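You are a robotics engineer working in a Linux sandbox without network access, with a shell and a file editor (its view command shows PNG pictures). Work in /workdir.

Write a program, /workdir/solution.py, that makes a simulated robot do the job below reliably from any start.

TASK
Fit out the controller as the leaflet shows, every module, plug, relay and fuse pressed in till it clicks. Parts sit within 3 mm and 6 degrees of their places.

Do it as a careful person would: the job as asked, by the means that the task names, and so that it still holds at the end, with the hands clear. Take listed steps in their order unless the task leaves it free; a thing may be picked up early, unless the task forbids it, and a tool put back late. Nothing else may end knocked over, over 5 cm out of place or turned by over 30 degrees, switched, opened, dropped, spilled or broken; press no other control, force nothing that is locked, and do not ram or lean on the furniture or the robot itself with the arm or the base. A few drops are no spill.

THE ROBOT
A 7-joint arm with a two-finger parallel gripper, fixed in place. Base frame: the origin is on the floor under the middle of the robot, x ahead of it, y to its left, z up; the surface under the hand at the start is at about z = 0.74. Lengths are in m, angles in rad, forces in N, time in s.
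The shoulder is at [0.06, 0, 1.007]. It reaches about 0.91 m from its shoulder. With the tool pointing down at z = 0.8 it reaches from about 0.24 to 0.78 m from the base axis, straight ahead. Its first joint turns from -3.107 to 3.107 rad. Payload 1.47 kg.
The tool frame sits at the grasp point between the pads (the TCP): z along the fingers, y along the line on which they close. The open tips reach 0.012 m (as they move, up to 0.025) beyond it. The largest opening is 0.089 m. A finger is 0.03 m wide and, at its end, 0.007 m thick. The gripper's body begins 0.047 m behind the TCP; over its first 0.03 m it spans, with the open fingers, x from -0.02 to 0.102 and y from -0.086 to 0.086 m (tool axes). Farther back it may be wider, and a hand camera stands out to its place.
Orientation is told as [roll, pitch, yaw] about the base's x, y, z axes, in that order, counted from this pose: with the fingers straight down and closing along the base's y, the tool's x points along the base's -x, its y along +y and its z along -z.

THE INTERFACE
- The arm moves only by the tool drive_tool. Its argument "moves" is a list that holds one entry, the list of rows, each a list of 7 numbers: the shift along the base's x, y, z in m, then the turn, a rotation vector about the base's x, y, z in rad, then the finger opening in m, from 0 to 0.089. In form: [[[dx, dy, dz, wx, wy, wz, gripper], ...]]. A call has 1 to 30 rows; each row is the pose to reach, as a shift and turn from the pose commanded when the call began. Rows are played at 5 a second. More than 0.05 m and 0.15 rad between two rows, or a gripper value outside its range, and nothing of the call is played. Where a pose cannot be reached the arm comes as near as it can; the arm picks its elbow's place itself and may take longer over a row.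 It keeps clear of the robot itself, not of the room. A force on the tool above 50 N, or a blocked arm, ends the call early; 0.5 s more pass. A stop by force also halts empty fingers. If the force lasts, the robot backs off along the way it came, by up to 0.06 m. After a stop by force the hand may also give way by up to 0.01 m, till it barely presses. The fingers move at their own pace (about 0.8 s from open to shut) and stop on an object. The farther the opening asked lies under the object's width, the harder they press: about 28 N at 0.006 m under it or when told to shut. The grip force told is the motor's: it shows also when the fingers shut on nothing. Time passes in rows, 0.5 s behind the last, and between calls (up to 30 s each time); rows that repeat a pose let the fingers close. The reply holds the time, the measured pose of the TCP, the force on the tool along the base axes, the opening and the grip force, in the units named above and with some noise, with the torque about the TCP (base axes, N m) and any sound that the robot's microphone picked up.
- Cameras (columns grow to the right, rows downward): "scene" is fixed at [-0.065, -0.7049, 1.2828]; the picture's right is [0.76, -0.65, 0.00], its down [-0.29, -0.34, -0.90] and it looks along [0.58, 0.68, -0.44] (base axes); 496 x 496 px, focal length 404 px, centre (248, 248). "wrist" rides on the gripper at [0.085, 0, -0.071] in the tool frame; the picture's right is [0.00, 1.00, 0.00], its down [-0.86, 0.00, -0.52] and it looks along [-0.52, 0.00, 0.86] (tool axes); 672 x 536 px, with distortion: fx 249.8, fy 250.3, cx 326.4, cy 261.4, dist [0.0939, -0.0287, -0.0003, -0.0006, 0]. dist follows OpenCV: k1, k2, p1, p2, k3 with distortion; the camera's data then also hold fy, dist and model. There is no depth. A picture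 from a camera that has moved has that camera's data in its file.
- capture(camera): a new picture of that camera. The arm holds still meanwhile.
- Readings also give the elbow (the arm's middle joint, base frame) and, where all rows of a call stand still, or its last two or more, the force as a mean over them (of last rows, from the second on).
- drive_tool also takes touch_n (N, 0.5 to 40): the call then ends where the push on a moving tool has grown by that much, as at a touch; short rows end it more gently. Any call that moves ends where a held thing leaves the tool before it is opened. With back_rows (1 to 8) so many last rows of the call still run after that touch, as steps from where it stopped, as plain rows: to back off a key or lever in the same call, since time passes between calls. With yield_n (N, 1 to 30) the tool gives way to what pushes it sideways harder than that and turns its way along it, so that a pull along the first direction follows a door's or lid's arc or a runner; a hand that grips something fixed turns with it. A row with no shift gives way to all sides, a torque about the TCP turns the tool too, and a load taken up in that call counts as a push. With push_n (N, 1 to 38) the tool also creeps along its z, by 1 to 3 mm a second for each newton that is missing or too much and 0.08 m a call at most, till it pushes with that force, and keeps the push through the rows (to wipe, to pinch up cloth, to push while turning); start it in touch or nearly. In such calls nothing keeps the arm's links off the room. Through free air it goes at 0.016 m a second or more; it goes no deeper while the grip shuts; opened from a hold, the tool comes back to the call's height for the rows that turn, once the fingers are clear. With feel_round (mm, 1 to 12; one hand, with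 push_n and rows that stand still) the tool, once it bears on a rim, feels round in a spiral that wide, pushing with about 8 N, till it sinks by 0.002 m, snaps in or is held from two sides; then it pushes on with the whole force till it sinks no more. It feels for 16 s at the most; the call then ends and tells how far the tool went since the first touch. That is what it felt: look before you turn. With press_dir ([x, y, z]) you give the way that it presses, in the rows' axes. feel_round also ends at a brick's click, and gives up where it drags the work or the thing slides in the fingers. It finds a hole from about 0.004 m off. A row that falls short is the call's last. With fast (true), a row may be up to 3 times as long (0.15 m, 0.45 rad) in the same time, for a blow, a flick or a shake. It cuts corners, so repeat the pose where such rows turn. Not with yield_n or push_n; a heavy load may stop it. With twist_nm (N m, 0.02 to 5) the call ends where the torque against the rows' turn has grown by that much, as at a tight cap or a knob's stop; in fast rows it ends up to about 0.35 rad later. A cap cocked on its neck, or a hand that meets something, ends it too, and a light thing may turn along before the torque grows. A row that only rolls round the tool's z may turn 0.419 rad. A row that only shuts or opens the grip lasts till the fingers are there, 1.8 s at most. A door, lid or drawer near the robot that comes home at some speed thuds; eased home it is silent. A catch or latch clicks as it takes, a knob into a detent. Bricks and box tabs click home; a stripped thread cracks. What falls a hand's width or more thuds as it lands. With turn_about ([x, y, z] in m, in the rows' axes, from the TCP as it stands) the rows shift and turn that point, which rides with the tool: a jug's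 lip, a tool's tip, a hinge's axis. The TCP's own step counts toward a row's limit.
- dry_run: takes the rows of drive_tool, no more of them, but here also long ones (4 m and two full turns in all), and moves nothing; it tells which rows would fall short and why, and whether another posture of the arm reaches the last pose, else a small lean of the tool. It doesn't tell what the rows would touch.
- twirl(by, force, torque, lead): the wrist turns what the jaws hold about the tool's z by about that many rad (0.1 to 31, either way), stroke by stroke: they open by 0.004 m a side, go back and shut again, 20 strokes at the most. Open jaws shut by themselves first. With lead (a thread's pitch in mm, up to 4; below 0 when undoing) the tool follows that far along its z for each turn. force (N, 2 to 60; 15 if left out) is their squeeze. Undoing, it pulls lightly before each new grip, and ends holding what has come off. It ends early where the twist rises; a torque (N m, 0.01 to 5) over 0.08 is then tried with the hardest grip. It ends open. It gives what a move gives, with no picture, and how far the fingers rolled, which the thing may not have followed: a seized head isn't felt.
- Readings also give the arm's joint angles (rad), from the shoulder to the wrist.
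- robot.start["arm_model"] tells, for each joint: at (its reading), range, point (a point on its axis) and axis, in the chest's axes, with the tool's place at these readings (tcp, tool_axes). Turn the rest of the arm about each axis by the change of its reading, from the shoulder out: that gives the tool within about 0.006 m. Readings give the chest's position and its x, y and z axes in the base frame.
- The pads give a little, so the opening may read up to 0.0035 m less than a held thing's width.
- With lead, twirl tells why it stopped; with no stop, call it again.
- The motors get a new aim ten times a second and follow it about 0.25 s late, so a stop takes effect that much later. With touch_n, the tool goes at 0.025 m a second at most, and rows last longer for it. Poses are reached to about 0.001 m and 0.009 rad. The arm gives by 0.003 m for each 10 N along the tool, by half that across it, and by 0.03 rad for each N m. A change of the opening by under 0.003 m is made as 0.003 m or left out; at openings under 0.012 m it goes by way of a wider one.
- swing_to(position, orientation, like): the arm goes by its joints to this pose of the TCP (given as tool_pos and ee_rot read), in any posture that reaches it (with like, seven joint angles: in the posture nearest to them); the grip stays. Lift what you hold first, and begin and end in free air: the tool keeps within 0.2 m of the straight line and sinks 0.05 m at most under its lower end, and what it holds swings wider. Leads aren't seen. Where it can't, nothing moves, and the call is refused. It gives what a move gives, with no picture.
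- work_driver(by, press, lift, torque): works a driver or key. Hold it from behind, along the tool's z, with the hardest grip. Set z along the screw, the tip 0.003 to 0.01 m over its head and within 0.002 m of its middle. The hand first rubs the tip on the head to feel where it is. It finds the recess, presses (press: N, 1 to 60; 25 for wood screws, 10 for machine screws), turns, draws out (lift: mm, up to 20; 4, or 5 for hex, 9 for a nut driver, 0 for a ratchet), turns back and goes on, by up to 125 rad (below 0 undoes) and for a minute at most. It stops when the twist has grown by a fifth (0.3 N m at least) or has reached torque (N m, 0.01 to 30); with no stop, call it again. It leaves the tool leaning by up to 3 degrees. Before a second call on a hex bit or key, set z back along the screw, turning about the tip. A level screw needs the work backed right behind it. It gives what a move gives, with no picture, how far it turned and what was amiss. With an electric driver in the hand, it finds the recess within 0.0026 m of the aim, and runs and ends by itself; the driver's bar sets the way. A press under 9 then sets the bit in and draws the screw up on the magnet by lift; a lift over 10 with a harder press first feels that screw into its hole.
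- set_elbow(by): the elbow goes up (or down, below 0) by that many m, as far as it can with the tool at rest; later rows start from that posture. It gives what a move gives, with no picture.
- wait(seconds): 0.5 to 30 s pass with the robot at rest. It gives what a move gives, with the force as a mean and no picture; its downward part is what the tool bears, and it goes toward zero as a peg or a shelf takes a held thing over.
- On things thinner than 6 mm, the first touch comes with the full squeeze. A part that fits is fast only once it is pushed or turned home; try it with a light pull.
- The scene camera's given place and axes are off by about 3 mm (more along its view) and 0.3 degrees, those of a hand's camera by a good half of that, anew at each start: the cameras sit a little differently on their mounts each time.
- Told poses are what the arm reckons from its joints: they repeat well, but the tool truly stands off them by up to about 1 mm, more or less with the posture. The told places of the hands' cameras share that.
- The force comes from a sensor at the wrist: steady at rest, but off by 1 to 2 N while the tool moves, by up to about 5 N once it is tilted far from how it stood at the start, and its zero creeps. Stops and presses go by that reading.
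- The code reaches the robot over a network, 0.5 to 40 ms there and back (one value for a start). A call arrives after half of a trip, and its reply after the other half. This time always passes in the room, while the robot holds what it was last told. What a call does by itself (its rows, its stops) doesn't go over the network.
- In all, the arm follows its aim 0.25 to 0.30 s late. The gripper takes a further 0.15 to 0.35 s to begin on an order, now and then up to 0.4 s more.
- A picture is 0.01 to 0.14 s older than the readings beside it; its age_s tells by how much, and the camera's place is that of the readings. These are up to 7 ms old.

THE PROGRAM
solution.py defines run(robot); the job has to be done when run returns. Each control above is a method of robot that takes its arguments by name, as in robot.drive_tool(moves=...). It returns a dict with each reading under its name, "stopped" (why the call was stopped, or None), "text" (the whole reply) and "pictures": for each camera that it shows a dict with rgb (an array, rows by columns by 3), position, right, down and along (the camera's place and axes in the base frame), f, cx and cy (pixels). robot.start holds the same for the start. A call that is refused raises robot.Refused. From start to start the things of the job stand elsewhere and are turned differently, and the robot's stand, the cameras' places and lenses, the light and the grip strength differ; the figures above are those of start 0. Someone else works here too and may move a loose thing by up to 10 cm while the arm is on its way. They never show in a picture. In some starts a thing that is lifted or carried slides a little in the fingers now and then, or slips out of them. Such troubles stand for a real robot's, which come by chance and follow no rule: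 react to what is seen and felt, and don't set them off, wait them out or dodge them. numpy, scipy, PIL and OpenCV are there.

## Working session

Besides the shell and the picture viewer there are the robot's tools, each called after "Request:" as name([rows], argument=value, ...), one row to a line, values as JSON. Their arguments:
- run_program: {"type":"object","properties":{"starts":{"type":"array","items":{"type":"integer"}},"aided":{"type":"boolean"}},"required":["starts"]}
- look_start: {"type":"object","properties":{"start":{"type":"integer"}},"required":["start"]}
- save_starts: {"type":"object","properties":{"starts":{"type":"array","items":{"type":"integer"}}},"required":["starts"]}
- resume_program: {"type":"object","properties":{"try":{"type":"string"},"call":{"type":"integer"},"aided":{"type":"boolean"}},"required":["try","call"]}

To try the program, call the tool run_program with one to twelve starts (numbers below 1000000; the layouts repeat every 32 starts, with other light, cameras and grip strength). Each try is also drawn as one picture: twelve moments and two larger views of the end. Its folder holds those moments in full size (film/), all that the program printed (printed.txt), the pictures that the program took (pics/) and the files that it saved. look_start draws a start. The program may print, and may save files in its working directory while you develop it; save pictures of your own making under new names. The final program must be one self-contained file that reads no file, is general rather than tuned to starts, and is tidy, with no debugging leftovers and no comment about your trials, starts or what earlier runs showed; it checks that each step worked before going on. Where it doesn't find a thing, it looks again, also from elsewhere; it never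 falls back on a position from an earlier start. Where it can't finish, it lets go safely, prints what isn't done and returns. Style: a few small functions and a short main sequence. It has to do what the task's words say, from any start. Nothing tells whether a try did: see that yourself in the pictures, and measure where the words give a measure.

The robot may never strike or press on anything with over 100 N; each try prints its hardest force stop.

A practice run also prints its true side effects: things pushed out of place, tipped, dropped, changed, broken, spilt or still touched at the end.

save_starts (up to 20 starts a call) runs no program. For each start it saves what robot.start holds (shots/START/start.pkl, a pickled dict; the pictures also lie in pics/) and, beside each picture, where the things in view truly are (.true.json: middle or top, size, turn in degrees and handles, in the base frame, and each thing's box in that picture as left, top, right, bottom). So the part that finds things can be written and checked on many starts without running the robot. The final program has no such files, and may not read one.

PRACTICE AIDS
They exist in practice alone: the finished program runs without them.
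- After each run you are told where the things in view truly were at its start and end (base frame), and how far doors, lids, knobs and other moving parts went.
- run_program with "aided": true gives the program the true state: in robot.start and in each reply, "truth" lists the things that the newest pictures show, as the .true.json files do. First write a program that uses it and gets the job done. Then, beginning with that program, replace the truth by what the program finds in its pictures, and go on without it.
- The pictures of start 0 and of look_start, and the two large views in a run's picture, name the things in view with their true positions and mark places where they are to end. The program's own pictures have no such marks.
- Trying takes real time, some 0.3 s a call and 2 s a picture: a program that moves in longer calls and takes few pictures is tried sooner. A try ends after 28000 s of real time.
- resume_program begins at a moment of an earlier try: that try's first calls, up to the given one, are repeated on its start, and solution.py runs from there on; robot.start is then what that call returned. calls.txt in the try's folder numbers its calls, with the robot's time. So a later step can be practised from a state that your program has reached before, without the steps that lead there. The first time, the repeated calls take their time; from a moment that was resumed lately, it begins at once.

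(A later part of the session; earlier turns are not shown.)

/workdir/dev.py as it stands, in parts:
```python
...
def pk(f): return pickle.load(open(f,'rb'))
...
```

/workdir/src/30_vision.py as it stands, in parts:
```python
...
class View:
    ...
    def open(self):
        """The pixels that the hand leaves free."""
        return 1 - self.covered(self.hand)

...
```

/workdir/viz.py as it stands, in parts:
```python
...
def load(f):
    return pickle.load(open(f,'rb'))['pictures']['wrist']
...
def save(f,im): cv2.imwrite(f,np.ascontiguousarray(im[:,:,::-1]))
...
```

```bash
cd /workdir && cat src/35_fit.py src/40_plan.py
```

```text
# ---------------------------------------------------------------- fitting poses to pictures

FACES = [turn(np.array(vector) * np.pi / 2) for vector in
         [(0, 0, 0), (1, 0, 0), (-1, 0, 0), (0, 1, 0), (0, -1, 0), (2, 0, 0)]]
NEUTRAL = ("white", "grey", "black", "amber")


def skin_points(kind):
    """Points spread over a part's faces, their normals scaled by their share, and their colours."""
    step, points, normals = np.sqrt(kind.size @ np.roll(kind.size, 1)) / 10, [], []
    for axis, side in itertools.product(range(3), (-1, 1)):
        counts = np.maximum(np.round(kind.size / step), 1)
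        ticks = [(np.arange(n) + 0.5) / n - 0.5 for n in counts]
        ticks[axis] = [side / 2]
        face = grid(*ticks) * kind.size
        points.append(face)
        normals.append(np.tile(np.eye(3)[axis] * side / kind.size[axis] / len(face), (len(face), 1)))
    points, normals = np.vstack(points), np.vstack(normals)
    colours = np.full(len(points), kind.colour, object)
    for colour, box in kind.marks:
        colours[outside(points, box) < 0.05 * MM] = colour
    return points, normals * 4 / np.abs(normals).sum(), colours


def edge_points(kind):
    """Points on the edges of a part and of its marks, with tangents and the normals of both faces."""
    step, rows = kind.size.sum() / 30, []
    for k, box in enumerate([Box(pose(), kind.size / 2 - 0.3 * MM)] + [box for _, box in kind.marks]):
        for axis, first, second in itertools.product(range(3), (-1, 1), (-1, 1)):
            along, one, two = np.eye(3)[axis], np.eye(3)[axis - 1] * first, np.eye(3)[axis - 2] * second
            count = round(2 * box.half[axis] / step / (1 if k == 0 else 1.5))
            for share in (np.arange(count) + 0.5) / count * 2 - 1:
                point = box.pose[:3, 3] + (along * share + one + two) * box.half
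                excess = np.abs(point) - kind.size / 2
                host = np.sign(point) * (excess == excess.max())
                if k == 0 or excess.max() > 0.05 * MM:
                    rows.append((point, along, one, two) if k == 0 else (point, along, unit(host), unit(host)))
    return np.transpose(rows, (1, 0, 2))


def facing(local, points, normals):
    """How squarely faces turn to the camera, for each pose of a part in the camera's frame."""
    eyes = -(local[:, None, :3, 3] @ local[:, :3, :3])[:, 0]
    return (eyes @ normals.T - (points * normals).sum(1)) / length(eyes)[:, None]


def colour_votes(kind, frames, view, maps):
    """For each pose, how far the colours agree with it, and how much of the part could be seen."""
    local, votes = inverse(view.camera) @ frames, np.zeros((len(frames), 2))
    for colour, image in maps.items():
        points, normals = (values[kind.skin[2] == colour] for values in kind.skin[:2])
        weights = np.maximum(facing(local, points, normals), 0)
        votes += (weights[:, None] @ sample(image, view.eye.project(apply(local, points))))[:, 0]
    return votes


def edge_votes(kind, frames, view, blockers):
    """For each pose, how well the picture's edges lie on the part's, and how many could be seen."""
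    free = ~hidden(view.camera[:3, 3], apply(frames[0], kind.outline[0]), blockers)
    points, tangents, ones, twos = kind.outline[:, free]
    local = inverse(view.camera) @ frames
    squarely = np.maximum(facing(local, points, ones), facing(local, points, twos))
    weights = ramp(squarely, 0.15, 0.35) / (0.4 * len(free))
    moments = np.cross(local[:, :3, 3:], local[:, :3, :3], axis=1)
    x, y = np.swapaxes(local[:, :2, :3] @ np.cross(points, tangents).T + moments[:, :2] @ tangents.T, 0, 1)
    xx, xy, yy, inside = np.moveaxis(sample(view.slopes, view.eye.project(apply(local, points))), -1, 0)
    strength = np.sqrt(np.abs(xx * x * x + xy * x * y + yy * y * y) / (x * x + y * y + 1e-12))
    return np.stack([(weights * (2 * strength - 0.5 * inside)).sum(1), (weights * inside).sum(1)], -1)


def climb(score, frame, spread, count=100, rounds=8, stiffness=0.0):
    """The best pose near a frame, by breeding trials within a spread of shifts and turns in its axes."""
    steps = RANDOM.normal(size=(count, 6)) * (np.arange(count) > 0)[:, None]
    for _ in range(rounds):
        frames = frame @ pose(steps[:, :3] * spread[:3], turn(steps[:, 3:] * spread[3:]))
        values = score(frames) - stiffness * (steps ** 2 * (spread > 0)).sum(1)
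        order = np.argsort(-values)[:count // 7]
        a, b, c = steps[order[RANDOM.integers(len(order), size=(3, count - len(order)))]]
        mixed = a + (b - c) * RANDOM.uniform(0.1, 0.8, (len(a), 1)) * RANDOM.uniform(0.5, 1.5, a.shape)
        steps = np.vstack([steps[order], mixed])
    return values[order[0]], frames[order[0]]


def freedom(axis, shift, spin):
    """The spread of a part that is flat against something across one of its axes."""
    held = np.eye(3)[axis]
    return np.r_[shift * (1 - held), spin * held]


def resting(kind, spot, axes):
    """The pose of a part that lies on the table at a spot with those axes."""
    corners = np.vstack([apply(box.pose, grid(*np.outer(box.half, (-1, 1)))) for box in kind.bulk])
    return pose((spot[0], spot[1], TABLE - (corners @ axes[2]).min()), axes)


class Match:
    """Tells how well poses of a part agree with some pictures, given what else stands there."""

    def __init__(self, kind, views, parts, board=(), leaflet=()):
        self.kind, self.views, self.solids = kind, views, list(parts) + list(board) + list(leaflet)
        self.parts, self.board, self.leaflet, self.cache = parts, board, leaflet, {}

    def maps(self, view):
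        """For each of the part's colours, the evidence that nothing else explains, and where there is any."""
        if view not in self.cache:
            free = view.open * (1 - view.covered(self.parts, MM))
            own = view.on_table * (1 - view.covered(self.leaflet))
            plain = own * (1 - 0.8 * view.covered(self.board[:2]))
            self.cache[view] = {
                name: np.dstack([np.minimum(view.colour(name), plain if name in NEUTRAL else own) * free, free])
                for name in set(self.kind.skin[2]) - {None}}
        return self.cache[view]

    def focus(self, spot, most=4):
        """Keep to the pictures that show a spot best."""
        worth = [sample(view.open, view.project(spot + grid(*[(-0.015, 0.015)] * 3))).mean() ** 2
                 / length(view.camera[:3, 3] - spot) for view in self.views]
        self.used = [self.views[k] for k in np.argsort(worth)[::-1][:most] if worth[k] > 0.1]

    def colours(self, frames):
        return sum((colour_votes(self.kind, frames, view, self.maps(view)) for view in self.used), np.zeros((len(frames), 2)))

    def edges(self, frames):
        return sum((edge_votes(self.kind, frames, view, view.hand + self.solids) for view in self.used), np.zeros((len(frames), 2)))

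    def both(self, frames):
        return (self.colours(frames) + self.edges(frames))[:, 0]

    def quality(self, frame):
        """From 0 to about 1: how well a pose fits by its colours and by its edges."""
        return [votes[0, 0] / (votes[0, 1] + 0.1) for votes in (self.colours(frame[None]), self.edges(frame[None]))]


def likely_spots(match, region):
    """The places in a region at which the pictures show most of a part's colours."""
    kind, pixels = match.kind, [view.project(region) for view in match.views]
    for name in ("white", "amber", "black") if kind is RELAY else (kind.colour,):
        votes = -6 * (region[:, 2] - TABLE)
        for view, at in zip(match.views, pixels):
            votes += sample(blur(np.maximum(match.maps(view)[name][..., 0], -0.3), 220 * kind.size.min()), at)
        for _ in range(3):
            spot = region[votes.argmax()]
            if votes.max() > -0.1:
                yield spot
            votes[length((region - spot)[:, :2]) < 0.6 * kind.size.max() + 0.005] = -9


def lying_at(match, spot):
    """The best of the ways in which a part could lie on the table near a spot: (value, pose)."""
    kind, rough = match.kind, []
    for face in FACES:
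        spread = freedom(np.abs(face[2]).argmax(), 0.2 * kind.size.max(), 2.0)
        rough.append(climb(lambda frames: match.colours(frames)[:, 0], resting(kind, spot, face), spread, 140, 6))
    best, fine = max(value for value, _ in rough), []
    for value, frame in rough:
        if value > max(best - 0.25 * abs(best), 0):
            for twin in (frame, pose(frame[:3, 3], turn(UP * np.pi) @ frame[:3, :3]))[:1 + (kind.keyed or abs(frame[2, 2]) < 0.5)]:
                value, twin = climb(match.both, twin, freedom(np.abs(twin[2, :3]).argmax(), 0.0015, 0.08), 56, 6)
                fine.append((value + 0.03 * abs(value) * (twin[2, 2] > 0.5), twin))
    return max(fine or rough, key=lambda entry: entry[0])


def leaning_at(match, spot):
    """The best pose of a part that may lean or lie on other things near a spot: (value, pose)."""
    kind = match.kind
    spread = np.r_[[0.25 * kind.size.max()] * 3, [0.6] * 3]
    rough = [climb(lambda frames: match.colours(frames)[:, 0], pose(spot, turn(UP * yaw) @ face), spread, 210, 12)
             for face in FACES for yaw in (0, np.pi / 2)]
    fine = [climb(match.both, frame @ pose(axes=turn(half)), np.r_[[0.0015] * 3, [0.07] * 3], 84, 10)
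            for _, frame in sorted(rough, key=lambda entry: -entry[0])[:3] for half in np.eye(4, 3) * np.pi]
    return max(fine, key=lambda entry: entry[0])


def find_part(match, region):
    """The pose at which the pictures best show a part in a region and its quality, or None."""
    found = []
    for spot in likely_spots(match, region):
        match.focus(spot)
        frame = lying_at(match, spot)[1]
        found.append((sum(match.quality(frame)) / 2, frame, spot))
        if found[-1][0] > 0.5:
            break
    return max(found, key=lambda entry: entry[0]) if found else None


def find_leaflet(views, board):
    """The pose of the leaflet's foot and how well it fits."""
    match = Match(SHEET, views, placed(board, BOARD[:2]))
    match.used = views
    start = board @ pose((0.11, 0, 0))
    _, frame = climb(lambda frames: match.colours(frames @ SHEET.seats[0])[:, 0], start,
                     np.array([0.04, 0.08, 0, 0, 0, 0.15]), 350, 8)
    _, frame = climb(lambda frames: match.both(frames @ SHEET.seats[0]), frame,
                     np.array([0.005, 0.005, 0, 0, 0.03, 0.02]), 140, 10)
    return frame, sum(match.quality(frame @ SHEET.seats[0])) / 2


# ---------------------------------------------------------------- planning

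Grips = namedtuple("Grips", "tools costs offsets")
Move = namedtuple("Move", "grip axis goal")
PLAY = 0.0045


def gripping_boxes(width):
    """The room that the hand needs to open round a part of that width and to shut on it."""
    return hand_boxes(min(OPEN, width + 2 * PLAY)) + finger_boxes(width)[:2]


def grip_table(kind, axis):
    """Tool poses, in the part's frame, that hold it firmly with the fingers closing along an axis."""
    width = kind.size[axis]
    side, angle, deep, across = grid((-1, 1), np.arange(72) * np.pi / 36,
                                     np.arange(-12, 9, 2) * MM, np.arange(-24, 25, 4) * MM).T
    closing = np.outer(side, np.eye(3)[axis])
    along = np.outer(np.cos(angle), np.eye(3)[axis - 1]) + np.outer(np.sin(angle), np.eye(3)[axis - 2])
    axes = np.stack([np.cross(closing, along), closing, along], -1)
    tools = pose(along * (deep - tip_length(width))[:, None] + axes[..., 0] * across[:, None], axes)
    pad = apply(tools, grid(np.arange(-13.5, 14, 3), [0], -np.arange(1.5, 36, 3)) * MM + UP * tip_length(width))
    touching = (np.abs(pad) < kind.size / 2 - 0.5 * MM).all(-1)
    area = touching.sum(1) * 9.0
    middle = (pad * touching[..., None]).sum(1) / np.maximum(touching.sum(1), 1)[:, None]
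    offsets = np.linalg.norm(middle[:, :2], axis=1)
    costs = -np.log(area + 1) + 60 * offsets + 15 * np.abs(across) + 0.8 * (axis != 1)
    keep = np.flatnonzero((area > 110) & (np.linalg.norm(middle, axis=1) < 0.028))
    keep = keep[clearance(tools[keep], palm_boxes(width), kind.bulk, 0.008) > 0.007]
    if kind.extras:
        keep = keep[clearance(tools[keep], finger_boxes(width + 2 * PLAY), kind.extras, 0.005) > 0.0035]
    return Grips(tools[keep], costs[keep], offsets[keep])


def usable_grips(kind, axis, places, pushing):
    """The grips along an axis that the arm can reach at all places, and their costs."""
    grips, costs, offsets = kind.grips[axis]
    keep = np.flatnonzero(offsets < (0.003 if pushing else 1))
    for place in places:
        keep = keep[grips[keep, :3, 2] @ place[2, :3] < -0.42]
    grips, costs = grips[keep], costs[keep]
    for place in places:
        tools = place @ grips
        far = np.maximum(stretch(tools), stretch(raised(tools, 0.06)))
        costs = costs + 1.5 * (1 + tools[:, 2, 2]) + 0.15 * twist(tools) ** 2 + 15 * np.maximum(far - 0.62, 0)
        costs[(far > REACH) | (np.abs(twist(tools)) > 2.8)] = np.inf
    order = np.argsort(costs)[:np.isfinite(costs).sum()]
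    return grips[order], costs[order]


def best_grip(kind, start, goal, obstacles, kinematics, pushing=False):
    """The best move that takes a part from one pose to another in a single hold, or None."""
    found = []
    for axis in range(3):
        if max(abs(start[2, axis]), abs(goal[2, axis])) > 0.65:
            continue
        grips, costs = usable_grips(kind, axis, (start, goal), pushing)
        hand = gripping_boxes(kind.size[axis])
        for first in range(0, len(grips), 400):
            batch, cost = grips[first:first + 400], costs[first:first + 400]
            for place, height in itertools.product((start, goal), (0, 0.02, 0.045)):
                room = clearance(raised(place @ batch, height), hand, obstacles, 0.005) if len(batch) else cost
                batch, cost = batch[room > 0.0015], (cost + (height == 0) * 200 * (0.005 - room))[room > 0.0015]
            solved = (k for k in np.argsort(cost)[:6]
                      if all(kinematics.solve(place @ batch[k]) is not None for place in (start, goal)))
            best = next(solved, None)
            if best is not None:
                found.append((cost[best], Move(batch[best], axis, goal)))
                break
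    return min(found, key=lambda entry: entry[0])[1] if found else None


def turns_needed(frame):
    """How many quarter turns would stand a part upright."""
    return int(round(np.arccos(np.clip(frame[2, 2], -1, 1)) / (np.pi / 2)))


def free_spots(obstacles):
    """A few places on the table with the most room around them, well within reach."""
    spots = grid(np.arange(0.38, 0.63, 0.02), np.arange(-0.46, 0.47, 0.02), [TABLE + 0.02])
    room = np.min([outside(spots, box) for box in obstacles if box is not ROOM[0]], 0)
    worth = np.minimum(room, 0.12) - 0.2 * np.abs(np.linalg.norm(spots[:, :2], axis=1) - 0.54)
    worth += RANDOM.uniform(0, 0.01, len(spots))
    chosen = []
    for _ in range(4):
        chosen.append(spots[worth.argmax()])
        worth[np.linalg.norm(spots - chosen[-1], axis=1) < 0.12] = -1
    return chosen


def plan_move(kind, start, seat, obstacles, kinematics):
    """The first move of the shortest series that brings a part to its seat, or None."""
    def first_move(frame, spare):
        if not spare:
            return best_grip(kind, frame, seat, obstacles, kinematics, True) if frame[2, 2] > 0.6 else None
        for k, rest in enumerate(rests):
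            if turns_needed(rest) < spare and rest[2, :3] @ frame[2, :3] > -0.5:
                move = best_grip(kind, frame, rest, obstacles, kinematics)
                if move and (k, spare) not in leads_on:
                    leads_on[k, spare] = bool(first_move(rest, spare - 1))
                if move and leads_on[k, spare]:
                    return move
        return None

    move, leads_on = first_move(start, 0), {}
    if move:
        return move
    yaws = sorted(np.arange(-5, 7) * np.pi / 6, key=abs)
    rests = [resting(kind, spot, turn(UP * (heading(spot) + yaw)) @ face)
             for face in FACES for yaw in yaws for spot in free_spots(obstacles)]
    rests = [rest for rest in rests if clearance(raised(rest, 0.02)[None], kind.bulk, obstacles)[0] > 0.015]
    return next(filter(None, (first_move(start, spare) for spare in (1, 2, 3))), None)


def plan_route(arm, goal, riding, obstacles, least_drop=0.0):
    """A lift, swings and a drop that lead to a pose: (lifted pose, [(pose, joints), ...]) or None."""
    kinematics, margin = arm.kinematics, 0.012
    heights = (0, 0.02, 0.04, 0.06, 0.085, 0.11, 0.15, 0.2)

    def free_above(frame, least):
        poses = [raised(frame, least + height) for height in heights]
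        room = clearance(np.array(poses), riding, obstacles)
        return [(pose_, kinematics.solve(pose_)) for pose_, free in zip(poses, room) if free > margin + 0.002]

    def clear(first, last):
        return clearance(kinematics.sweep(first, last), riding, obstacles, margin + MM).min() > margin

    starts = [(p, arm.joints + joints - kinematics.solve(arm.tool)) if kinematics.solve(arm.tool) is not None
              else (p, joints) for p, joints in free_above(arm.tool, 0) if joints is not None]
    ends = [(p, joints) for p, joints in free_above(goal, least_drop) if joints is not None]
    pairs = sorted(itertools.product(starts, ends), key=lambda pair: pair[0][0][2, 3] + pair[1][0][2, 3])
    for (lifted, first), end in pairs[:20]:
        if clear(first, end[1]):
            return lifted, [end]
    for (lifted, first), end in pairs:
        for radius in (0.55, 0.42):
            bearing = (heading(lifted[:3, 3]) + heading(goal[:3, 3])) / 2
            height = max(lifted[2, 3], end[0][2, 3], TABLE + 0.17)
            via = pose((radius * np.cos(bearing), radius * np.sin(bearing), height), attitude(bearing, 0.15))
            joints = kinematics.solve(via)
            if joints is not None and clear(first, joints) and clear(joints, end[1]):
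                return lifted, [(via, joints), end]
    return None
```

```bash
cd /workdir && cat dev.py col2.py tfind.py tleaf.py ba.py tplan.py
```

```text
import pickle, glob, sys, time, json, os
for f in sorted(glob.glob('/workdir/src/[1-5]*.py')): exec(compile(open(f).read(),f,'exec'))
np.set_printoptions(precision=2,suppress=True,linewidth=200)
NAMES={'grey power module':'power module','orange supply plug':'supply plug','black processor module':'processor module','purple memory key':'memory key','blue input module':'input module','blue terminal plug':'blue plug','red output module':'output module','red terminal plug':'red plug','yellow analogue module':'analogue module','yellow terminal plug':'yellow plug','green bus module':'bus module','green terminal plug':'green plug','plug-in relay':'relay'}
KIND={k.name:k for k in ORDER}
def tpose(t):
    kind=KIND[NAMES[t['name']]]
    R=turn(UP*np.radians(t['yaw']+90)); p=np.array(t['centre']); p[2]=t['foot_top_z'][0]+kind.size[2]/2
    if kind.keyed: p=p-R[:,0]*0.0015
    return kind,pose(p,R)
def pk(f): return pickle.load(open(f,'rb'))
def truth0(s): return [tpose(t) for t in json.load(open(f'/workdir/shots/{s}/pics/000_scene.true.json'))['things']]
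from dev import *
import viz
def mkview(eye,r):
    c=r['pictures']['wrist']; tool=r['tool'] if 'tool' in r else pose(r['p'],r['R'])
    return View(eye,c,tool,r.get('gap',0.089))
def setup(s):
    r=pk(f'runs/008_start{s}/o.pkl'); eye=Eye(r['pictures']['wrist']); v=mkview(eye,r)
    eye.table=np.median(v.image[v.open*v.on_table>0.99],0); return eye
if __name__=='__main__':
    ims=[]
    COL=dict(red=(255,0,0),orange=(255,140,0),brown=(120,60,0),yellow=(255,255,0),green=(0,200,0),teal=(0,220,220),blue=(0,0,255),purple=(140,0,255),pink=(255,100,200),white=(255,255,255),grey=(150,150,170),black=(0,0,0),amber=(200,170,90))
    for s,k in [(0,1),(3,2),(12,6)]:
        eye=setup(s); v=mkview(eye,pk(f'runs/008_start{s}/s{k}.pkl')); print(eye.table)
        E=np.stack([v.colour(n) for n in COL]); lab=np.array(list(COL.values()),np.uint8)[E.argmax(0)]; lab[E.max(0)<0.2]=(60,90,60)
        im=v.image*(0.6+0.4*v.on_table)[...,None]+(1-v.open)[...,None]*np.array([60,0,0])
        e=np.sqrt(v.slopes[...,0]+v.slopes[...,2])*255
        ims.append(np.hstack([np.clip(im,0,255).astype(np.uint8),lab,np.clip(e,0,255).astype(np.uint8)[...,None].repeat(3,2)]))
    viz.save('v/a.png',cv2.resize(np.vstack(ims),None,fx=0.85,fy=0.85,interpolation=cv2.INTER_AREA))
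from col2 import *
board=pose((0.6445,-0.02,TABLE))
def draw(v,kind,P,im,col=(255,255,255),sc=1):
    for b in placed(P,[kind.body]+[m[1] for m in kind.marks[:3]]):
        c=apply(b.pose,grid(*np.outer(b.half,(-1,1)))); u=(v.project(c)+0.5)*sc-0.5
        for i in range(8):
            for j in (1,2,4):
                if i<i^j and np.abs(u).max()<3000: cv2.line(im,tuple((u[i]*8).astype(int).tolist()),tuple((u[i^j]*8).astype(int).tolist()),col,1,cv2.LINE_AA,3)
if __name__=='__main__':
  for s in map(int,sys.argv[1:]):
    eye=setup(s); R=[pk(f'runs/008_start{s}/{k}.pkl') for k in ['o']+[f's{i}' for i in range(8)]]; V=[mkview(eye,r) for r in R]
    T=[tpose(t) for t in R[-1]['truth']]; region=grid(np.arange(0.28,0.95,0.006),np.arange(-0.6,0.6,0.006),TABLE+np.array([0.012,0.03,0.05]))
    leaf=placed(pose((0.76,-0.02,TABLE)),[Box(SHEET.pose,SHEET.half*[1,1.0,1])])
    known=[]; t0=time.time(); out=[]
    for kind in ORDER:
        for _ in kind.seats:
            m=Match(kind,V,known,placed(board,BOARD),leaf); r=find_part(m,region)
            if r is None: out.append(kind.name+' NONE'); continue
            q,P,spot=r; known=known+placed(P,kind.bulk); m.focus(P[:3,3]); qq=m.quality(P)
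            tt=[Q for k,Q in T if k is kind]; e=''
            if tt:
                Q=min(tt,key=lambda Q:apart(P,Q)[0]); d,a=apart(P,Q); a=np.degrees(a); a=a if kind.keyed else min(a,abs(180-a))
                if d>0.004 or a>4: e=f' ERR {d*1000:.0f}mm {a:.0f}deg'
            if P[2,2]<0.9: e+=' NOTUP'
            out.append(f'{kind.name[:6]} {qq[0]:.2f}/{qq[1]:.2f}{e}')
    print(s,f'{time.time()-t0:.0f}s',' | '.join(out),flush=True)
from tfind import *
ims=[]
for s in (0,3,5,12):
    eye=setup(s); V=[mkview(eye,pk(f'runs/008_start{s}/{k}.pkl')) for k in ['leaf','s0','s7']]
    t=time.time(); F,q=find_leaflet(V,board); print(s,F[:3,3]*1000,np.degrees(Rotation.from_matrix(F[:3,:3]).as_rotvec()),q,time.time()-t)
    row=[]
    for v in V:
        im=v.image.astype(np.uint8).copy()
        for b,col in zip(placed(F,[Box(SHEET.seats[0],SHEET.size/2)]+LEAFLET[1:2]),[(255,0,0),(0,255,0)]):
            c=apply(b.pose,grid(*np.outer(b.half,(-1,1))))
            for i in range(8):
                for j in (1,2,4):
                    if i<i^j: cv2.polylines(im,[v.project(np.linspace(c[i],c[i^j],30)).clip(-2000,2000).astype(np.int32)],False,col,1)
        row.append(im[:330])
    ims.append(np.hstack(row))
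viz.save('v/a.png',cv2.resize(np.vstack(ims),None,fx=0.8,fy=0.8,interpolation=cv2.INTER_AREA))
from viz import *
from scipy.optimize import least_squares
from scipy.spatial.transform import Rotation as Rot
from scipy import ndimage as ndi
import sys
np.set_printoptions(precision=2,suppress=True,linewidth=200)
views=[load(f'runs/006_start4/b{i}.pkl') for i in range(18)]
if len(sys.argv)>1: views+=[load(f'runs/005_start4/b{i}.pkl') for i in range(18)]
ys=np.array([0.116,0.046,-0.014,-0.068,-0.122,-0.176])+np.array([0,0,0,0.001,0.002,0.003])*0
def ontoz(c,uv,z):
    d=ray(c,uv); return c['position']+d*((z-c['position'][2])/d[:,2])[:,None]
def blobs(c):
    im=c['rgb'].astype(float); g=(im[...,0]+im[...,1])/2-im[...,2]
    lum=im.mean(2); dark=ndi.grey_opening(lum,size=(7,7))
    top=g-ndi.grey_opening(g,size=(7,7))
    m=(top>22)&(dark<110)&(g>25)
    L,n=ndi.label(m); out=[]
    for i,sl in enumerate(ndi.find_objects(L)):
        k=L[sl]==i+1
        if k.sum()<5 or k.sum()>150: continue
        w=np.minimum(top[sl],45)*k; yy,xx=np.mgrid[sl]
        out.append([(xx*w).sum()/w.sum(),(yy*w).sum()/w.sum()])
    return np.array(out)
def adj(c,e):
    M=np.array([c['right'],c['down'],c['along']]).T
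    N=M@Rot.from_rotvec(e[3:6]).as_matrix()
    return dict(c,position=c['position']+M@e[:3],right=N[:,0],down=N[:,1],along=N[:,2])
def model(t):
    ys=t[:14]; xs,xr,xf,zs,zr,zf,ps,pr,pf,yaw=t[14:24]; P=[]
    for k in range(14):
        x,z,p,n=(xs,zs,ps,13) if k<6 else (xr,zr,pr,4) if k<11 else (xf,zf,pf,4)
        for i in range(n): P.append([x+(i-(n-1)/2)*p+yaw*ys[k],ys[k],z])
    return np.array(P)
if __name__=='__main__':
    t=np.array([-(u-850)/4000-0.025 for u in [279,551,785,995,1205,1413,208,395,582,770,958,1152,1310,1468]]+[0.645,0.5385,0.5385,0.757,0.762,0.762,0.004,0.004,0.004,0]+[0]*6)
    B=[blobs(c) for c in views]
    for it in range(6):
        obs=[]
        for c,b in zip(views,B):
            u=project(adj(c,t[24:]),model(t)); D=np.linalg.norm(u[:,None]-b[None],axis=2); j=D.argmin(1); ok=(D.min(1)<(3 if it<3 else 1.8))
            ok&=np.linalg.norm(model(t)-c['position'],axis=1)<0.22
            obs.append((np.where(ok)[0],b[j[ok]]))
        def res(t):
            P=model(t); return np.concatenate([(project(adj(c,t[24:]),P[i])-b).ravel() for c,(i,b) in zip(views,obs)]+[t[24:27]/0.003,t[27:]/0.005])
        r=least_squares(res,t,loss='soft_l1',f_scale=0.4,x_scale=1e-3); t=r.x
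    print(len(r.fun),r.fun.std()); print('y',t[:14]*1000,'\n',np.diff(t[:14])*1000); print(t[14:24]*1000); print('cam',t[24:]*1000)
    P=model(t)
    for c,(i,b) in zip(views,obs):
        if len(i)<20: continue
        c=adj(c,t[24:]); r=least_squares(lambda d:(project(c,P[i]+d)-b).ravel(),np.zeros(3),loss='soft_l1',f_scale=0.4,x_scale=1e-3); print(len(i),r.x*1000,round(r.fun.std(),2),end=' | ')
    np.save('cam4.npy',t[24:])
from dev import *
board=pose((0.6445,-0.02,TABLE))
t=time.time(); print([[len(g.tools) for g in k.grips] for k in ORDER[:8]+ORDER[-2:]],time.time()-t)
for s in range(16):
    kin=Kinematics(pk(f'shots/{s}/start.pkl')); T=truth0(s); out=[]; t=time.time(); n=0
    T.sort(key=lambda e:ORDER.index(e[0]))
    for i,(k,P) in enumerate(T):
        obs=ROOM+placed(board,BOARD)+[b for j,(k2,Q) in enumerate(T) if j!=i for b in placed(Q,k2.bulk)]
        seat=board@k.seats[n if k is RELAY else 0]; n+=k is RELAY
        m=plan_move(k,P,seat,obs,kin)
        if m is None: out.append(f'{k.name}:NONE')
        else:
            tool=P@m.grip; tip=(m.grip@np.r_[0,0,tip_length(k.size[m.axis]),1])[:3]*1000
            if s==0 or m.goal is not seat or m.axis!=1 or abs(twist(tool))>1.7: out.append(f"{k.name}:{'' if m.goal is seat else 'RESTAGE'} ax{m.axis} lean{np.degrees(np.arccos(-tool[2,2])):.0f} tw{twist(tool):.1f} tip{tip[0]:.0f},{tip[2]:.0f}")
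        T[i]=(k,seat)
    print(s,len(T),f'{time.time()-t:.1f}s',out)
```

```bash
cd /workdir && cat exp3.py viz.py zoom.py; ls runs runs/008_start0 runs/009_start1 | head -120
```

```text
import pickle
np.set_printoptions(precision=2,suppress=True,linewidth=200)
NAMES={'grey power module':'power module','orange supply plug':'supply plug','black processor module':'processor module','purple memory key':'memory key','blue input module':'input module','blue terminal plug':'blue plug','red output module':'output module','red terminal plug':'red plug','yellow analogue module':'analogue module','yellow terminal plug':'yellow plug','green bus module':'bus module','green terminal plug':'green plug','plug-in relay':'relay'}
def tpose(t,kind):
    R=turn(UP*np.radians(t['yaw']+90)); p=np.array(t['centre']); p[2]=t['foot_top_z'][0]+kind.size[2]/2
    if kind.family=='module': p=p-R[:,0]*0.0015
    return pose(p,R)
def extra(r): return [l for l in r['text'].split('\n') if not l.startswith(('time','tool_pos','ee_rot','force:','torque:','finger_gap','gripper_force','joint','elbow','chest'))]
def upd(T,N):
    if len(N)!=len(T): print('truth len',len(N)); return T
    for a,b in zip(T,N):
        d=np.linalg.norm(np.array(a['centre'])-b['centre'])
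        if d>0.003 and not (0.5<b['centre'][0]<0.7 and -0.2<b['centre'][1]<0.16): print('MOVED',a['name'],a['centre'],a['yaw'],b['centre'],b['yaw'],b['tilt'])
    return N
def run(robot):
    global MODE
    arm=Arm(robot); board=pose([0.645,-0.02,TABLE]); n=[0]
    def snap():
        return robot.capture(camera='wrist')
    arm.swing(pose([0.5,0,0.95],attitude(0,0.2)))
    T=robot.start['truth']
    todo=[(k,0) for k in KINDS[:12]]+[(RELAY,i) for i in range(4)]
    for kind,si in todo:
        MODE=MODE0
        idx=[i for i,t in enumerate(T) if NAMES[t['name']]==kind.name][si]
        def plan(t):
            P=tpose(t,kind); yaw=heading(P[:3,0])
            for pitch in np.arange(0.15 if kind is RELAY else 0.05,0.9,0.05):
                R=attitude(yaw,pitch); H=kind.size[2]
                zt=max(kind.depth+0.003+0.0155*np.sin(pitch),H-0.026)
                tip=P[:3,3]+UP*(zt-H/2)+P[:3,0]*(H-zt)/2*np.tan(pitch)
                G=pose(tip-R[:,2]*tip_length(kind.size[1]),R)
                if stretch(G)<0.635 and stretch(shifted(G,UP*0.1))<0.638: return P,G,pitch
            return None,None,None
        P,G,pitch=plan(T[idx])
        if G is None: print('skip',kind.name); continue
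        arm.set_fingers(kind.size[1]+0.014)
        arm.swing(shifted(G,UP*0.1)); T0=T; T=upd(T,snap()['truth']); P,G,pitch=plan(T[idx])
        if G is None: print('skip',kind.name); continue
        arm.drive(shifted(G,UP*0.06))
        ok=arm.drive(G,touch_n=6)
        arm.set_fingers(kind.size[1]-0.008); held=inverse(arm.tool)@P; held[1,3]=0
        g0=arm.gap
        def chk(tag):
            e=[x for x in extra(arm.reply) if 'mean' not in x]; g=arm.gap; r=snap(); t=[t for t in r['truth'] if t['name']==T[idx]['name']]
            if not t: print(tag,kind.name,'not in view',g,e); return
            ex=(arm.tool@held)[:3,3]; t=min(t,key=lambda t:np.linalg.norm(np.array(t['centre'])-ex)); Q=tpose(t,kind); Q[2,3]=t['centre'][2]-(0.0035 if kind.family=='module' else 0)
            d=(Q[:3,3]-ex)*1000; dy=np.degrees(turn_between(arm.tool@held,Q)[2])
            if np.abs(d).max()>1.8 or t['tilt']>1 or e or abs(g-g0)>0.001:
                print(tag,kind.name,'d',d,'dyaw %.0f'%dy,'tilt',t['tilt'],'gap',g0,g,e,'t',arm.reply['time']); r=dict(r); r['tool']=arm.tool; pickle.dump(r,open(f'c{n[0]:03d}.pkl','wb')); n[0]+=1
            return np.abs(d).max()>25
        up=shifted(G,UP*0.105); ok=arm.drive(up)
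        if chk('LIFT'): continue
        S=seat_pose(board,kind,kind.seats[si])@inverse(held)
        over=shifted(S,UP*(up[2,3]-S[2,3]+(0.01 if kind.family=='plug' else 0)))
        ok=arm.swing(over)
        if chk('CARRY'): continue
        arm.drive(shifted(S,UP*(kind.depth+0.004)))
        log=[]
        arm.drive(shifted(S,-UP*0.002),touch_n=3)
        def st(): return f"[{' '.join(f'{v:.1f}' for v in (arm.tool[:3,3]-S[:3,3])*1000)}|{' '.join(f'{v:.1f}' for v in arm.force)}|{' '.join(f'{v:.2f}' for v in arm.reply['torque'])}|{np.degrees(turn_between(S,arm.tool)[1]):.1f}]"
        
        if MODE==0:
            for i in range(25):
                dz=0.002 if arm.force[2]<26 else 0
                arm.play([np.r_[np.clip(arm.force[:2]*0.0004,-0.002,0.002),-dz,0,0,0]]*3); e=[x for x in extra(arm.reply) if 'mean' not in x]
                if e: break
            if not e or abs(arm.tool[2,3]-S[2,3])>0.0015: print('   INS',kind.name,st(),e)
        elif MODE==1:
            for n_ in (12,20,28):
                arm.play([np.zeros(6)]*8,push_n=n_,press_dir=[0,0,-1],yield_n=1.5); e=[x for x in extra(arm.reply) if 'mean' not in x]
                print('   ',st(),e)
                if any('snap' in x for x in e): break
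        elif MODE==2:
            arm.play([np.zeros(6)]*8,push_n=28,press_dir=[0,0,-1],feel_round=2); e=[x for x in extra(arm.reply) if 'mean' not in x]
            print('   ',st(),e)
        arm.aim=arm.tool
        arm.drive(shifted(arm.tool,UP*max(0,arm.force[2])*0.0003)); arm.set_fingers(kind.size[1]+0.008); arm.drive(over)
import pickle, cv2, numpy as np, json
def load(f):
    return pickle.load(open(f,'rb'))['pictures']['wrist']
def loadpng(f):
    c=json.load(open(f[:-4]+'.json')); c={k:(np.array(v) if isinstance(v,list) else v) for k,v in c.items()}
    c['rgb']=cv2.imread(f)[:,:,::-1].copy(); return c
def project(c,P):
    d=np.asarray(P,float)-c['position']
    z=d@c['along']; x=d@c['right']/z; y=d@c['down']/z
    k1,k2,p1,p2,k3=c.get('dist',[0]*5)
    r2=x*x+y*y; f=1+k1*r2+k2*r2*r2+k3*r2**3
    xd=x*f+2*p1*x*y+p2*(r2+2*x*x); yd=y*f+p1*(r2+2*y*y)+2*p2*x*y
    u=np.stack([c['f']*xd+c['cx'],c.get('fy',c['f'])*yd+c['cy']],-1)
    u[(z<=0)|(r2>3.2)]=-1000
    return u
def ortho(c,o,ex,ey,w,h,res,interp=cv2.INTER_CUBIC):
    X,Y=np.meshgrid(np.arange(w)-w/2,np.arange(h)-h/2)
    P=np.array(o)+X[...,None]*res*np.array(ex)+Y[...,None]*res*np.array(ey)
    u=project(c,P).astype(np.float32)
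    return cv2.remap(c['rgb'],u[...,0],u[...,1],interp)
def save(f,im): cv2.imwrite(f,np.ascontiguousarray(im[:,:,::-1]))
def ray(c,uv):
    uv=np.asarray(uv,float).reshape(-1,1,2)
    K=np.array([[c['f'],0,c['cx']],[0,c.get('fy',c['f']),c['cy']],[0,0,1]])
    xy=cv2.undistortPointsIter(uv,K,np.array(c.get('dist',[0.]*5)),None,None,(3,50,1e-9)).reshape(-1,2)
    return xy[:,:1]*c['right']+xy[:,1:]*c['down']+c['along']
def tri(obs):
    A=np.zeros((3,3));b=np.zeros(3)
    for c,uv in obs:
        d=ray(c,uv)[0]; d/=np.linalg.norm(d); M=np.eye(3)-np.outer(d,d); A+=M; b+=M@c['position']
    return np.linalg.solve(A,b)
from dev import *
import viz
def crops(files,P,size,n=4):
    out=[]
    for f in files:
        c=viz.load(f); u=viz.project(c,np.array(P)); d=np.linalg.norm(c['position']-P)
        if 30<u[0]<640 and 30<u[1]<290 : out.append((d,f,c,u))
    out.sort(key=lambda t:t[0]); ims=[]
    for d,f,c,u in out[:n]:
        v=unit(np.array(P)-c['position']); ex=unit(np.cross(v,UP+1e-3)); ey=np.cross(v,ex)
        im=viz.ortho(c,P,ex,ey,230,230,size/230); ims.append(np.clip(im*1.3,0,255).astype(np.uint8))
    while len(ims)<n: ims.append(np.zeros((230,230,3),np.uint8))
    return np.hstack(ims)
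if __name__=='__main__':
    files=glob.glob('runs/006_start4/p*.pkl')+glob.glob('runs/005_start4/p*.pkl')
    import json
    T=pk('shots/4/start.pkl').get('truth') or json.load(open(glob.glob('shots/4/pics/*scene.true.json')[0]))
    T=[v for v in T.values() if isinstance(v,list)][0]
    rows=[crops(files,t['centre'],0.055,6) for t in T if t['name'] in('purple memory key','orange supply plug','blue terminal plug','red terminal plug')]+[crops(files,t['centre'],0.06,6) for t in T if 'relay' in t['name']][:2]
    viz.save('v/a.png',np.vstack(rows))
runs:
002_start1
003_start4
004_start4
005_start4
006_start4
007_start4
008_start0
008_start1
008_start12
008_start2
008_start3
008_start5
008_start6
008_start8
009_start1
010_start1
011_start0
011_start2
011_start3
011_start6
011_start7
011_start9

runs/008_start0:
b0.pkl
b1.pkl
b2.pkl
b3.pkl
b4.pkl
b5.pkl
b6.pkl
b7.pkl
calls.txt
film
film.png
leaf.pkl
o.pkl
pics
printed.txt
s0.pkl
s1.pkl
s2.pkl
s3.pkl
s4.pkl
s5.pkl
s6.pkl
s7.pkl
solution.py

runs/009_start1:
c000.pkl
c001.pkl
c002.pkl
c003.pkl
c004.pkl
c005.pkl
c006.pkl
c007.pkl
c008.pkl
c009.pkl
c010.pkl
c011.pkl
c012.pkl
c013.pkl
c014.pkl
c015.pkl
c016.pkl
c017.pkl
c018.pkl
c019.pkl
c020.pkl
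c021.pkl
c022.pkl
c023.pkl
c024.pkl
c025.pkl
c026.pkl
c027.pkl
c028.pkl
c029.pkl
c030.pkl
c031.pkl
c032.pkl
c033.pkl
c034.pkl
c035.pkl
c036.pkl
c037.pkl
c038.pkl
c039.pkl
c040.pkl
c041.pkl
c042.pkl
c043.pkl
c044.pkl
c045.pkl
c046.pkl
c047.pkl
c048.pkl
c049.pkl
c050.pkl
c051.pkl
c052.pkl
c053.pkl
c054.pkl
c055.pkl
c056.pkl
c057.pkl
c058.pkl
c059.pkl
c060.pkl
c061.pkl
c062.pkl
c063.pkl
c064.pkl
c065.pkl
c066.pkl
c067.pkl
c068.pkl
```

View /workdir/start0/pics/000_scene.png

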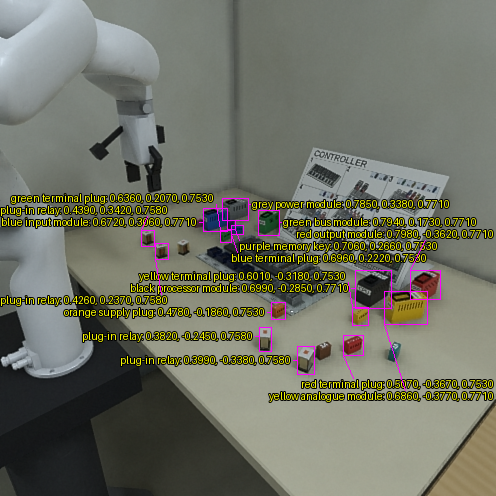

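```bash
cd /workdir && cat > t1.py <<'E'
from col2 import *
ims=[viz.load(f'runs/008_start3/{k}.pkl')['rgb'] for k in ['o','leaf','b1','s1']]
viz.save('v/a.png',np.vstack([np.hstack(ims[:2]),np.hstack(ims[2:])]))
E
python3 t1.py; cat exp2.py | head -60
```

```text
import pickle
np.set_printoptions(precision=2,suppress=True,linewidth=200)
NAMES={'grey power module':'power module','orange supply plug':'supply plug','black processor module':'processor module','purple memory key':'memory key','blue input module':'input module','blue terminal plug':'blue plug','red output module':'output module','red terminal plug':'red plug','yellow analogue module':'analogue module','yellow terminal plug':'yellow plug','green bus module':'bus module','green terminal plug':'green plug','plug-in relay':'relay'}
def tpose(t,kind):
    R=turn(UP*np.radians(t['yaw']+90)); p=np.array(t['centre']); p[2]=t['foot_top_z'][0]+kind.size[2]/2
    if kind.family=='module': p=p-R[:,0]*0.0015
    return pose(p,R)
def extra(r): return [l for l in r['text'].split('\n') if not l.startswith(('time','tool_pos','ee_rot','force:','torque:','finger_gap','gripper_force','joint','elbow','chest'))]
def run(robot):
    global MODE
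    arm=Arm(robot); board=pose([0.645,-0.02,TABLE]); n=[0]
    def snap():
        return robot.capture(camera='wrist')
    arm.swing(pose([0.5,0,0.95],attitude(0,0.2)))
    T=robot.start['truth']
    todo=[(k,0) for k in KINDS[:12]]+[(RELAY,i) for i in range(2)]
    for kind,si in todo:
        MODE=MODE0
        idx=[i for i,t in enumerate(T) if NAMES[t['name']]==kind.name][si]
        def plan(t):
            P=tpose(t,kind); yaw=heading(P[:3,0])
            for pitch in np.arange(0.15 if kind is RELAY else 0.05,0.9,0.05):
                R=attitude(yaw,pitch); H=kind.size[2]
                zt=max(kind.depth+0.003+0.0155*np.sin(pitch),H-0.026)
                tip=P[:3,3]+UP*(zt-H/2)+P[:3,0]*(H-zt)/2*np.tan(pitch)
                G=pose(tip-R[:,2]*tip_length(kind.size[1]),R)
                if stretch(G)<0.635 and stretch(shifted(G,UP*0.1))<0.638: return P,G,pitch
            return None,None,None
        P,G,pitch=plan(T[idx])
        if G is None: print('skip',kind.name); continue
        arm.set_fingers(kind.size[1]+0.014)
        arm.swing(shifted(G,UP*0.1)); T=snap()['truth']; P,G,pitch=plan(T[idx]); arm.drive(shifted(G,UP*0.06))
        ok=arm.drive(G,touch_n=6)
        arm.set_fingers(kind.size[1]-0.008); held=inverse(arm.tool)@P; held[1,3]=0
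        print('==',kind.name,'pitch',round(pitch,2),ok,'gap',arm.gap,arm.reply['gripper_force'],arm.force)
        up=shifted(G,UP*0.105); ok=arm.drive(up); 
        S=seat_pose(board,kind,kind.seats[si])@inverse(held)
        over=shifted(S,UP*(up[2,3]-S[2,3]+(0.01 if kind.family=='plug' else 0)))
        ok=arm.swing(over); 
        arm.drive(shifted(S,UP*(kind.depth+0.004)))
        log=[]
        arm.drive(shifted(S,-UP*0.002),touch_n=3)
        def st(): return f"[{' '.join(f'{v:.1f}' for v in (arm.tool[:3,3]-S[:3,3])*1000)}|{' '.join(f'{v:.1f}' for v in arm.force)}|{' '.join(f'{v:.2f}' for v in arm.reply['torque'])}|{np.degrees(turn_between(S,arm.tool)[1]):.1f}]"
        print('  touch',st(),extra(arm.reply))
        if MODE==0:
            for i in range(25):
                dz=0.002 if arm.force[2]<26 else 0
                arm.play([np.r_[np.clip(arm.force[:2]*0.0004,-0.002,0.002),-dz,0,0,0]]*3); e=[x for x in extra(arm.reply) if 'mean' not in x]
                print('   ',st(),e)
                if e: break
        elif MODE==1:
            for n_ in (12,20,28):
                arm.play([np.zeros(6)]*8,push_n=n_,press_dir=[0,0,-1],yield_n=1.5); e=[x for x in extra(arm.reply) if 'mean' not in x]
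                print('   ',st(),e)
                if any('snap' in x for x in e): break
        elif MODE==2:
            arm.play([np.zeros(6)]*8,push_n=28,press_dir=[0,0,-1],feel_round=2); e=[x for x in extra(arm.reply) if 'mean' not in x]
            print('   ',st(),e)
        arm.aim=arm.tool
        arm.drive(shifted(arm.tool,UP*max(0,arm.force[2])*0.0003)); arm.set_fingers(kind.size[1]+0.008); arm.drive(over); T=snap()['truth']; print('  end',T[idx]['centre'],T[idx]['yaw'],T[idx]['tilt'],T[idx]['foot_top_z'])
```

View /workdir/v/a.png

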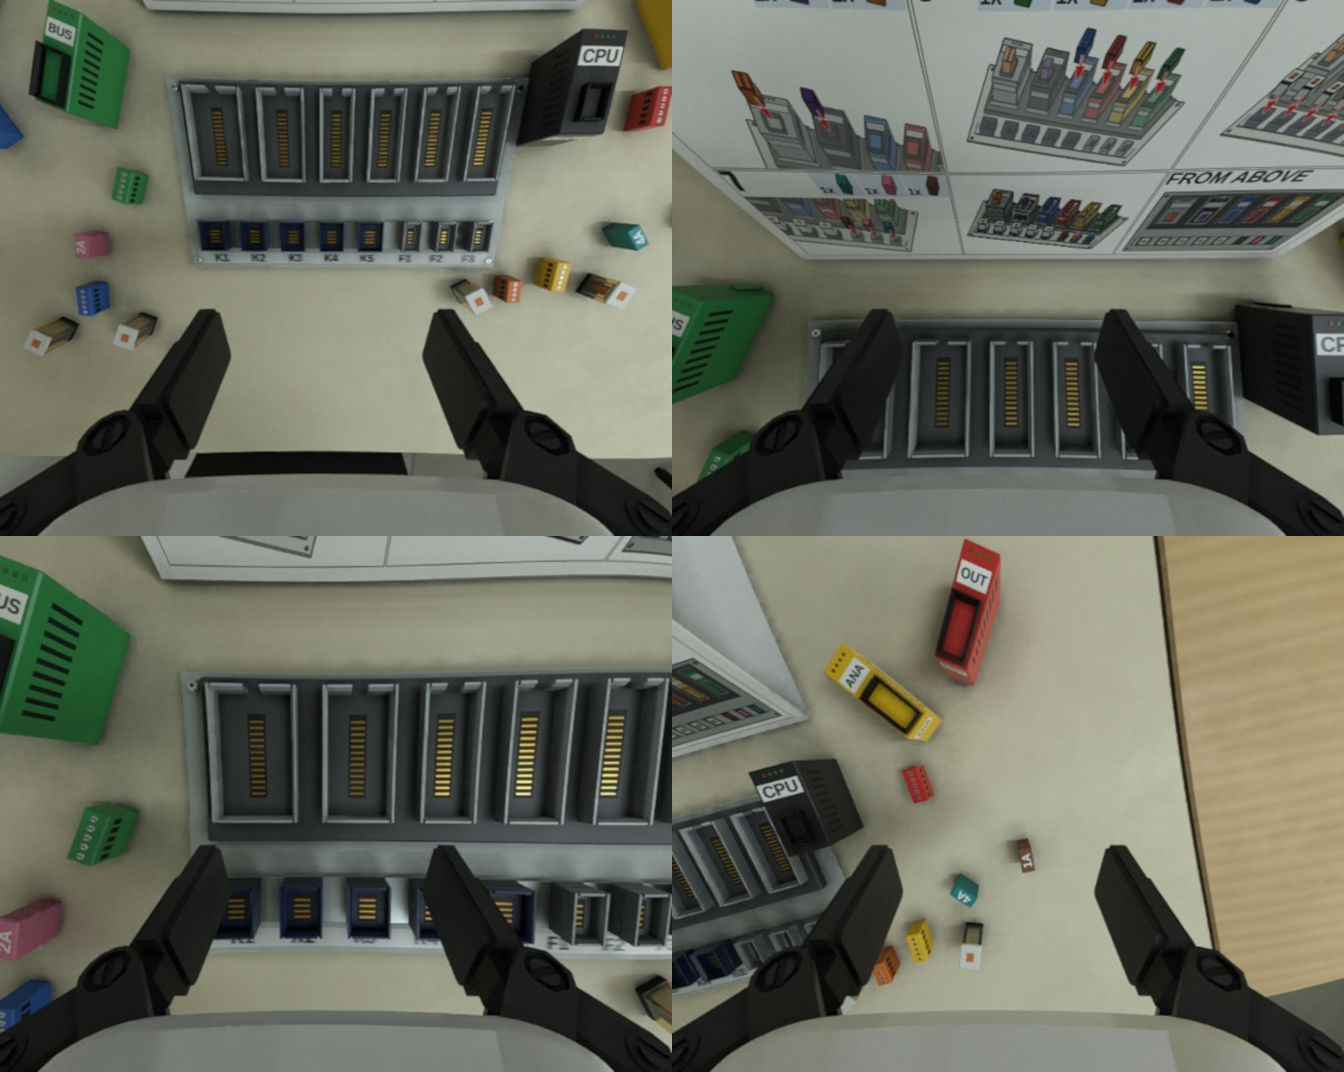

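```bash
cd /workdir && cat runs/011_start{0,2,3,6,7,9}/printed.txt | cut -c1-190 | head -70; python3 - <<'E'
from dev import *
print({round(t['foot_top_z'][0],4) for s in range(16) for t in json.load(open(f'/workdir/shots/{s}/pics/000_scene.true.json'))['things']})
print([pk(f'shots/{s}/start.pkl')['chest position'] for s in range(16)])
print([pk(f'shots/{s}/start.pkl')['tool_pos'] for s in range(16)])
E
```

```text
MOVED green bus module [0.794, 0.173, 0.771] -78.0 [0.801, 0.261, 0.771] -95.0 0
LIFT bus module d [  0.65   0.14 -65.  ] dyaw 0 tilt 0 gap 0.0204 0.0204 [] t 164.7
LIFT memory key d [  44.14   63.22 -105.6 ] dyaw 4 tilt 0 gap 0.0064 0.0064 [] t 200.4
MOVED purple memory key [0.706, 0.266, 0.753] -99.0 [0.75, 0.329, 0.753] -95.0 0
   INS green plug [2.4 -0.8 -43.9|-0.9 0.3 11.4|0.44 0.06 0.05|-0.3] []
LIFT power module d [  47.75  -36.12 -106.6 ] dyaw 1 tilt 0 gap 0.0399 0.0399 [] t 14.6
MOVED grey power module [0.688, 0.385, 0.771] -113.0 [0.736, 0.349, 0.771] -112.0 0
   INS supply plug [-0.4 -2.9 -51.4|0.1 -0.1 0.3|-0.01 0.02 0.01|0.1] []
LIFT power module d [  43.56  -12.24 -107.31] dyaw 23 tilt 0 gap 0.0479 0.0403 ['stopped in row 4: the held thing left the tool; the commanded pose is now the measured one'] t 14.9
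MOVED grey power module [0.793, 0.364, 0.771] -70.0 [0.836, 0.352, 0.771] -47.0 0
MOVED red output module [0.789, -0.426, 0.771] -126.0 [0.801, -0.569, 0.754] 104.0 90
MOVED yellow analogue module [0.751, -0.336, 0.771] -55.0 [0.721, -0.423, 0.771] -149.0 0
CARRY input module d [  10.34  205.29 -127.8 ] dyaw -92 tilt 89 gap 0.0281 0.0195 ['stopped: the held thing left the tool; the commanded pose is now the measured one'] t 54.5
skip output module
MOVED blue input module [0.671, 0.362, 0.771] -61.0 [0.705, 0.351, 0.754] -66.0 90
MOVED green bus module [0.695, 0.229, 0.771] -112.0 [0.693, 0.218, 0.771] -126.0 0
   INS supply plug [1.7 -0.2 -52.7|0.2 0.0 -0.1|0.00 0.03 -0.02|0.1] []
LIFT blue plug d [ 0.61  0.08 -3.1 ] dyaw -0 tilt 0 gap 0.0158 0.0158 [] t 204.9
CARRY blue plug d [ 0.91 -0.11 -3.3 ] dyaw 0 tilt 0 gap 0.0158 0.0158 [] t 207.4
   INS blue plug [2.3 -0.1 -46.9|-1.1 -0.6 8.0|0.43 0.02 0.06|-0.3] []
   INS red plug [1.8 -1.1 -52.0|0.2 -0.1 0.1|0.03 0.02 -0.01|-0.1] []
   INS memory key [-2.0 -0.6 -1.5|-0.7 -0.3 28.1|-0.02 0.06 -0.02|-1.8] []
CARRY blue plug d [1.91 1.   0.3 ] dyaw 0 tilt 0 gap 0.016 0.016 [] t 274.9
   INS blue plug [-1.0 -0.3 -2.8|-1.3 0.2 28.0|0.08 0.00 0.00|-1.7] []
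CARRY green plug d [ 1.32  1.85 -2.8 ] dyaw -0 tilt 1 gap 0.016 0.016 [] t 377.1
   INS green plug [-2.3 -1.4 2.3|0.5 -0.2 9.2|0.10 -0.16 0.00|-1.0] ['heard: snap']
LIFT power module d [   4.17    3.94 -103.19] dyaw 6 tilt 0 gap 0.0479 0.0377 ['stopped in row 4: the held thing left the tool; the commanded pose is now the measured one'] t 14.6
MOVED grey power module [0.767, 0.406, 0.771] -73.0 [0.771, 0.41, 0.771] -67.0 0
skip output module
   INS supply plug [-5.2 4.3 -50.6|-0.5 0.4 0.2|-0.05 -0.06 -0.01|0.1] []
LIFT blue plug d [   4.89  -25.76 -108.7 ] dyaw 166 tilt 90 gap 0.016 0.0065 ['stopped in row 4: the held thing left the tool; the commanded pose is now the measured one'] t 218.3
MOVED blue terminal plug [0.546, 0.306, 0.753] -89.0 [0.55, 0.28, 0.748] 77.0 90
   INS red plug [-7.5 2.3 -51.1|1.6 0.3 1.0|-0.04 -0.15 0.00|0.0] []
LIFT relay d [  -0.24   -1.22 -105.4 ] dyaw -0 tilt 0 gap 0.0221 0.0133 ['stopped in row 4: the held thing left the tool; the commanded pose is now the measured one'] t 419.6
   INS blue plug [-0.8 0.7 0.3|-2.0 -0.1 29.4|0.01 -0.10 0.01|-2.1] []
   INS relay [-0.8 0.1 6.3|-0.1 0.2 1.6|0.09 0.05 0.00|0.1] ['stops so far: 1, the hardest at 50 N', 'stopped in row 3: the force on the tool passed its limit at 50 N (the readings are from 
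{0.74}
[[0.0001, -0.0003, 1.0067], [0.0001, 0.0002, 1.0071], [0.0001, 0.0001, 1.0072], [0.0, 0.0001, 1.0071], [0.0, 0.0, 1.007], [0.0002, 0.0001, 1.007], [0.0001, 0.0, 1.007], [-0.0001, 0.0001, 1.0069], [-0.0, 0.0001, 1.0071], [0.0001, -0.0, 1.0069], [-0.0001, 0.0003, 1.007], [0.0002, 0.0, 1.0069], [-0.0001, -0.0, 1.007], [0.0, -0.0, 1.0071], [-0.0001, -0.0, 1.007], [-0.0001, -0.0001, 1.007]]
[[0.3417, 0.125, 1.0079], [0.418, -0.2656, 1.0237], [0.3642, 0.1544, 1.0745], [0.4429, -0.1346, 0.9897], [0.5283, -0.0009, 1.0321], [0.4492, -0.1127, 1.0186], [0.282, 0.2342, 1.0009], [0.2992, 0.2386, 0.9857], [0.4704, -0.2535, 1.0118], [0.2546, 0.3074, 0.9942], [0.4936, 0.0102, 1.0309], [0.4898, -0.0142, 0.9903], [0.4254, 0.2748, 1.0496], [0.47, 0.24, 1.0133], [0.3061, 0.364, 1.0399], [0.3731, 0.1212, 1.0716]]
```

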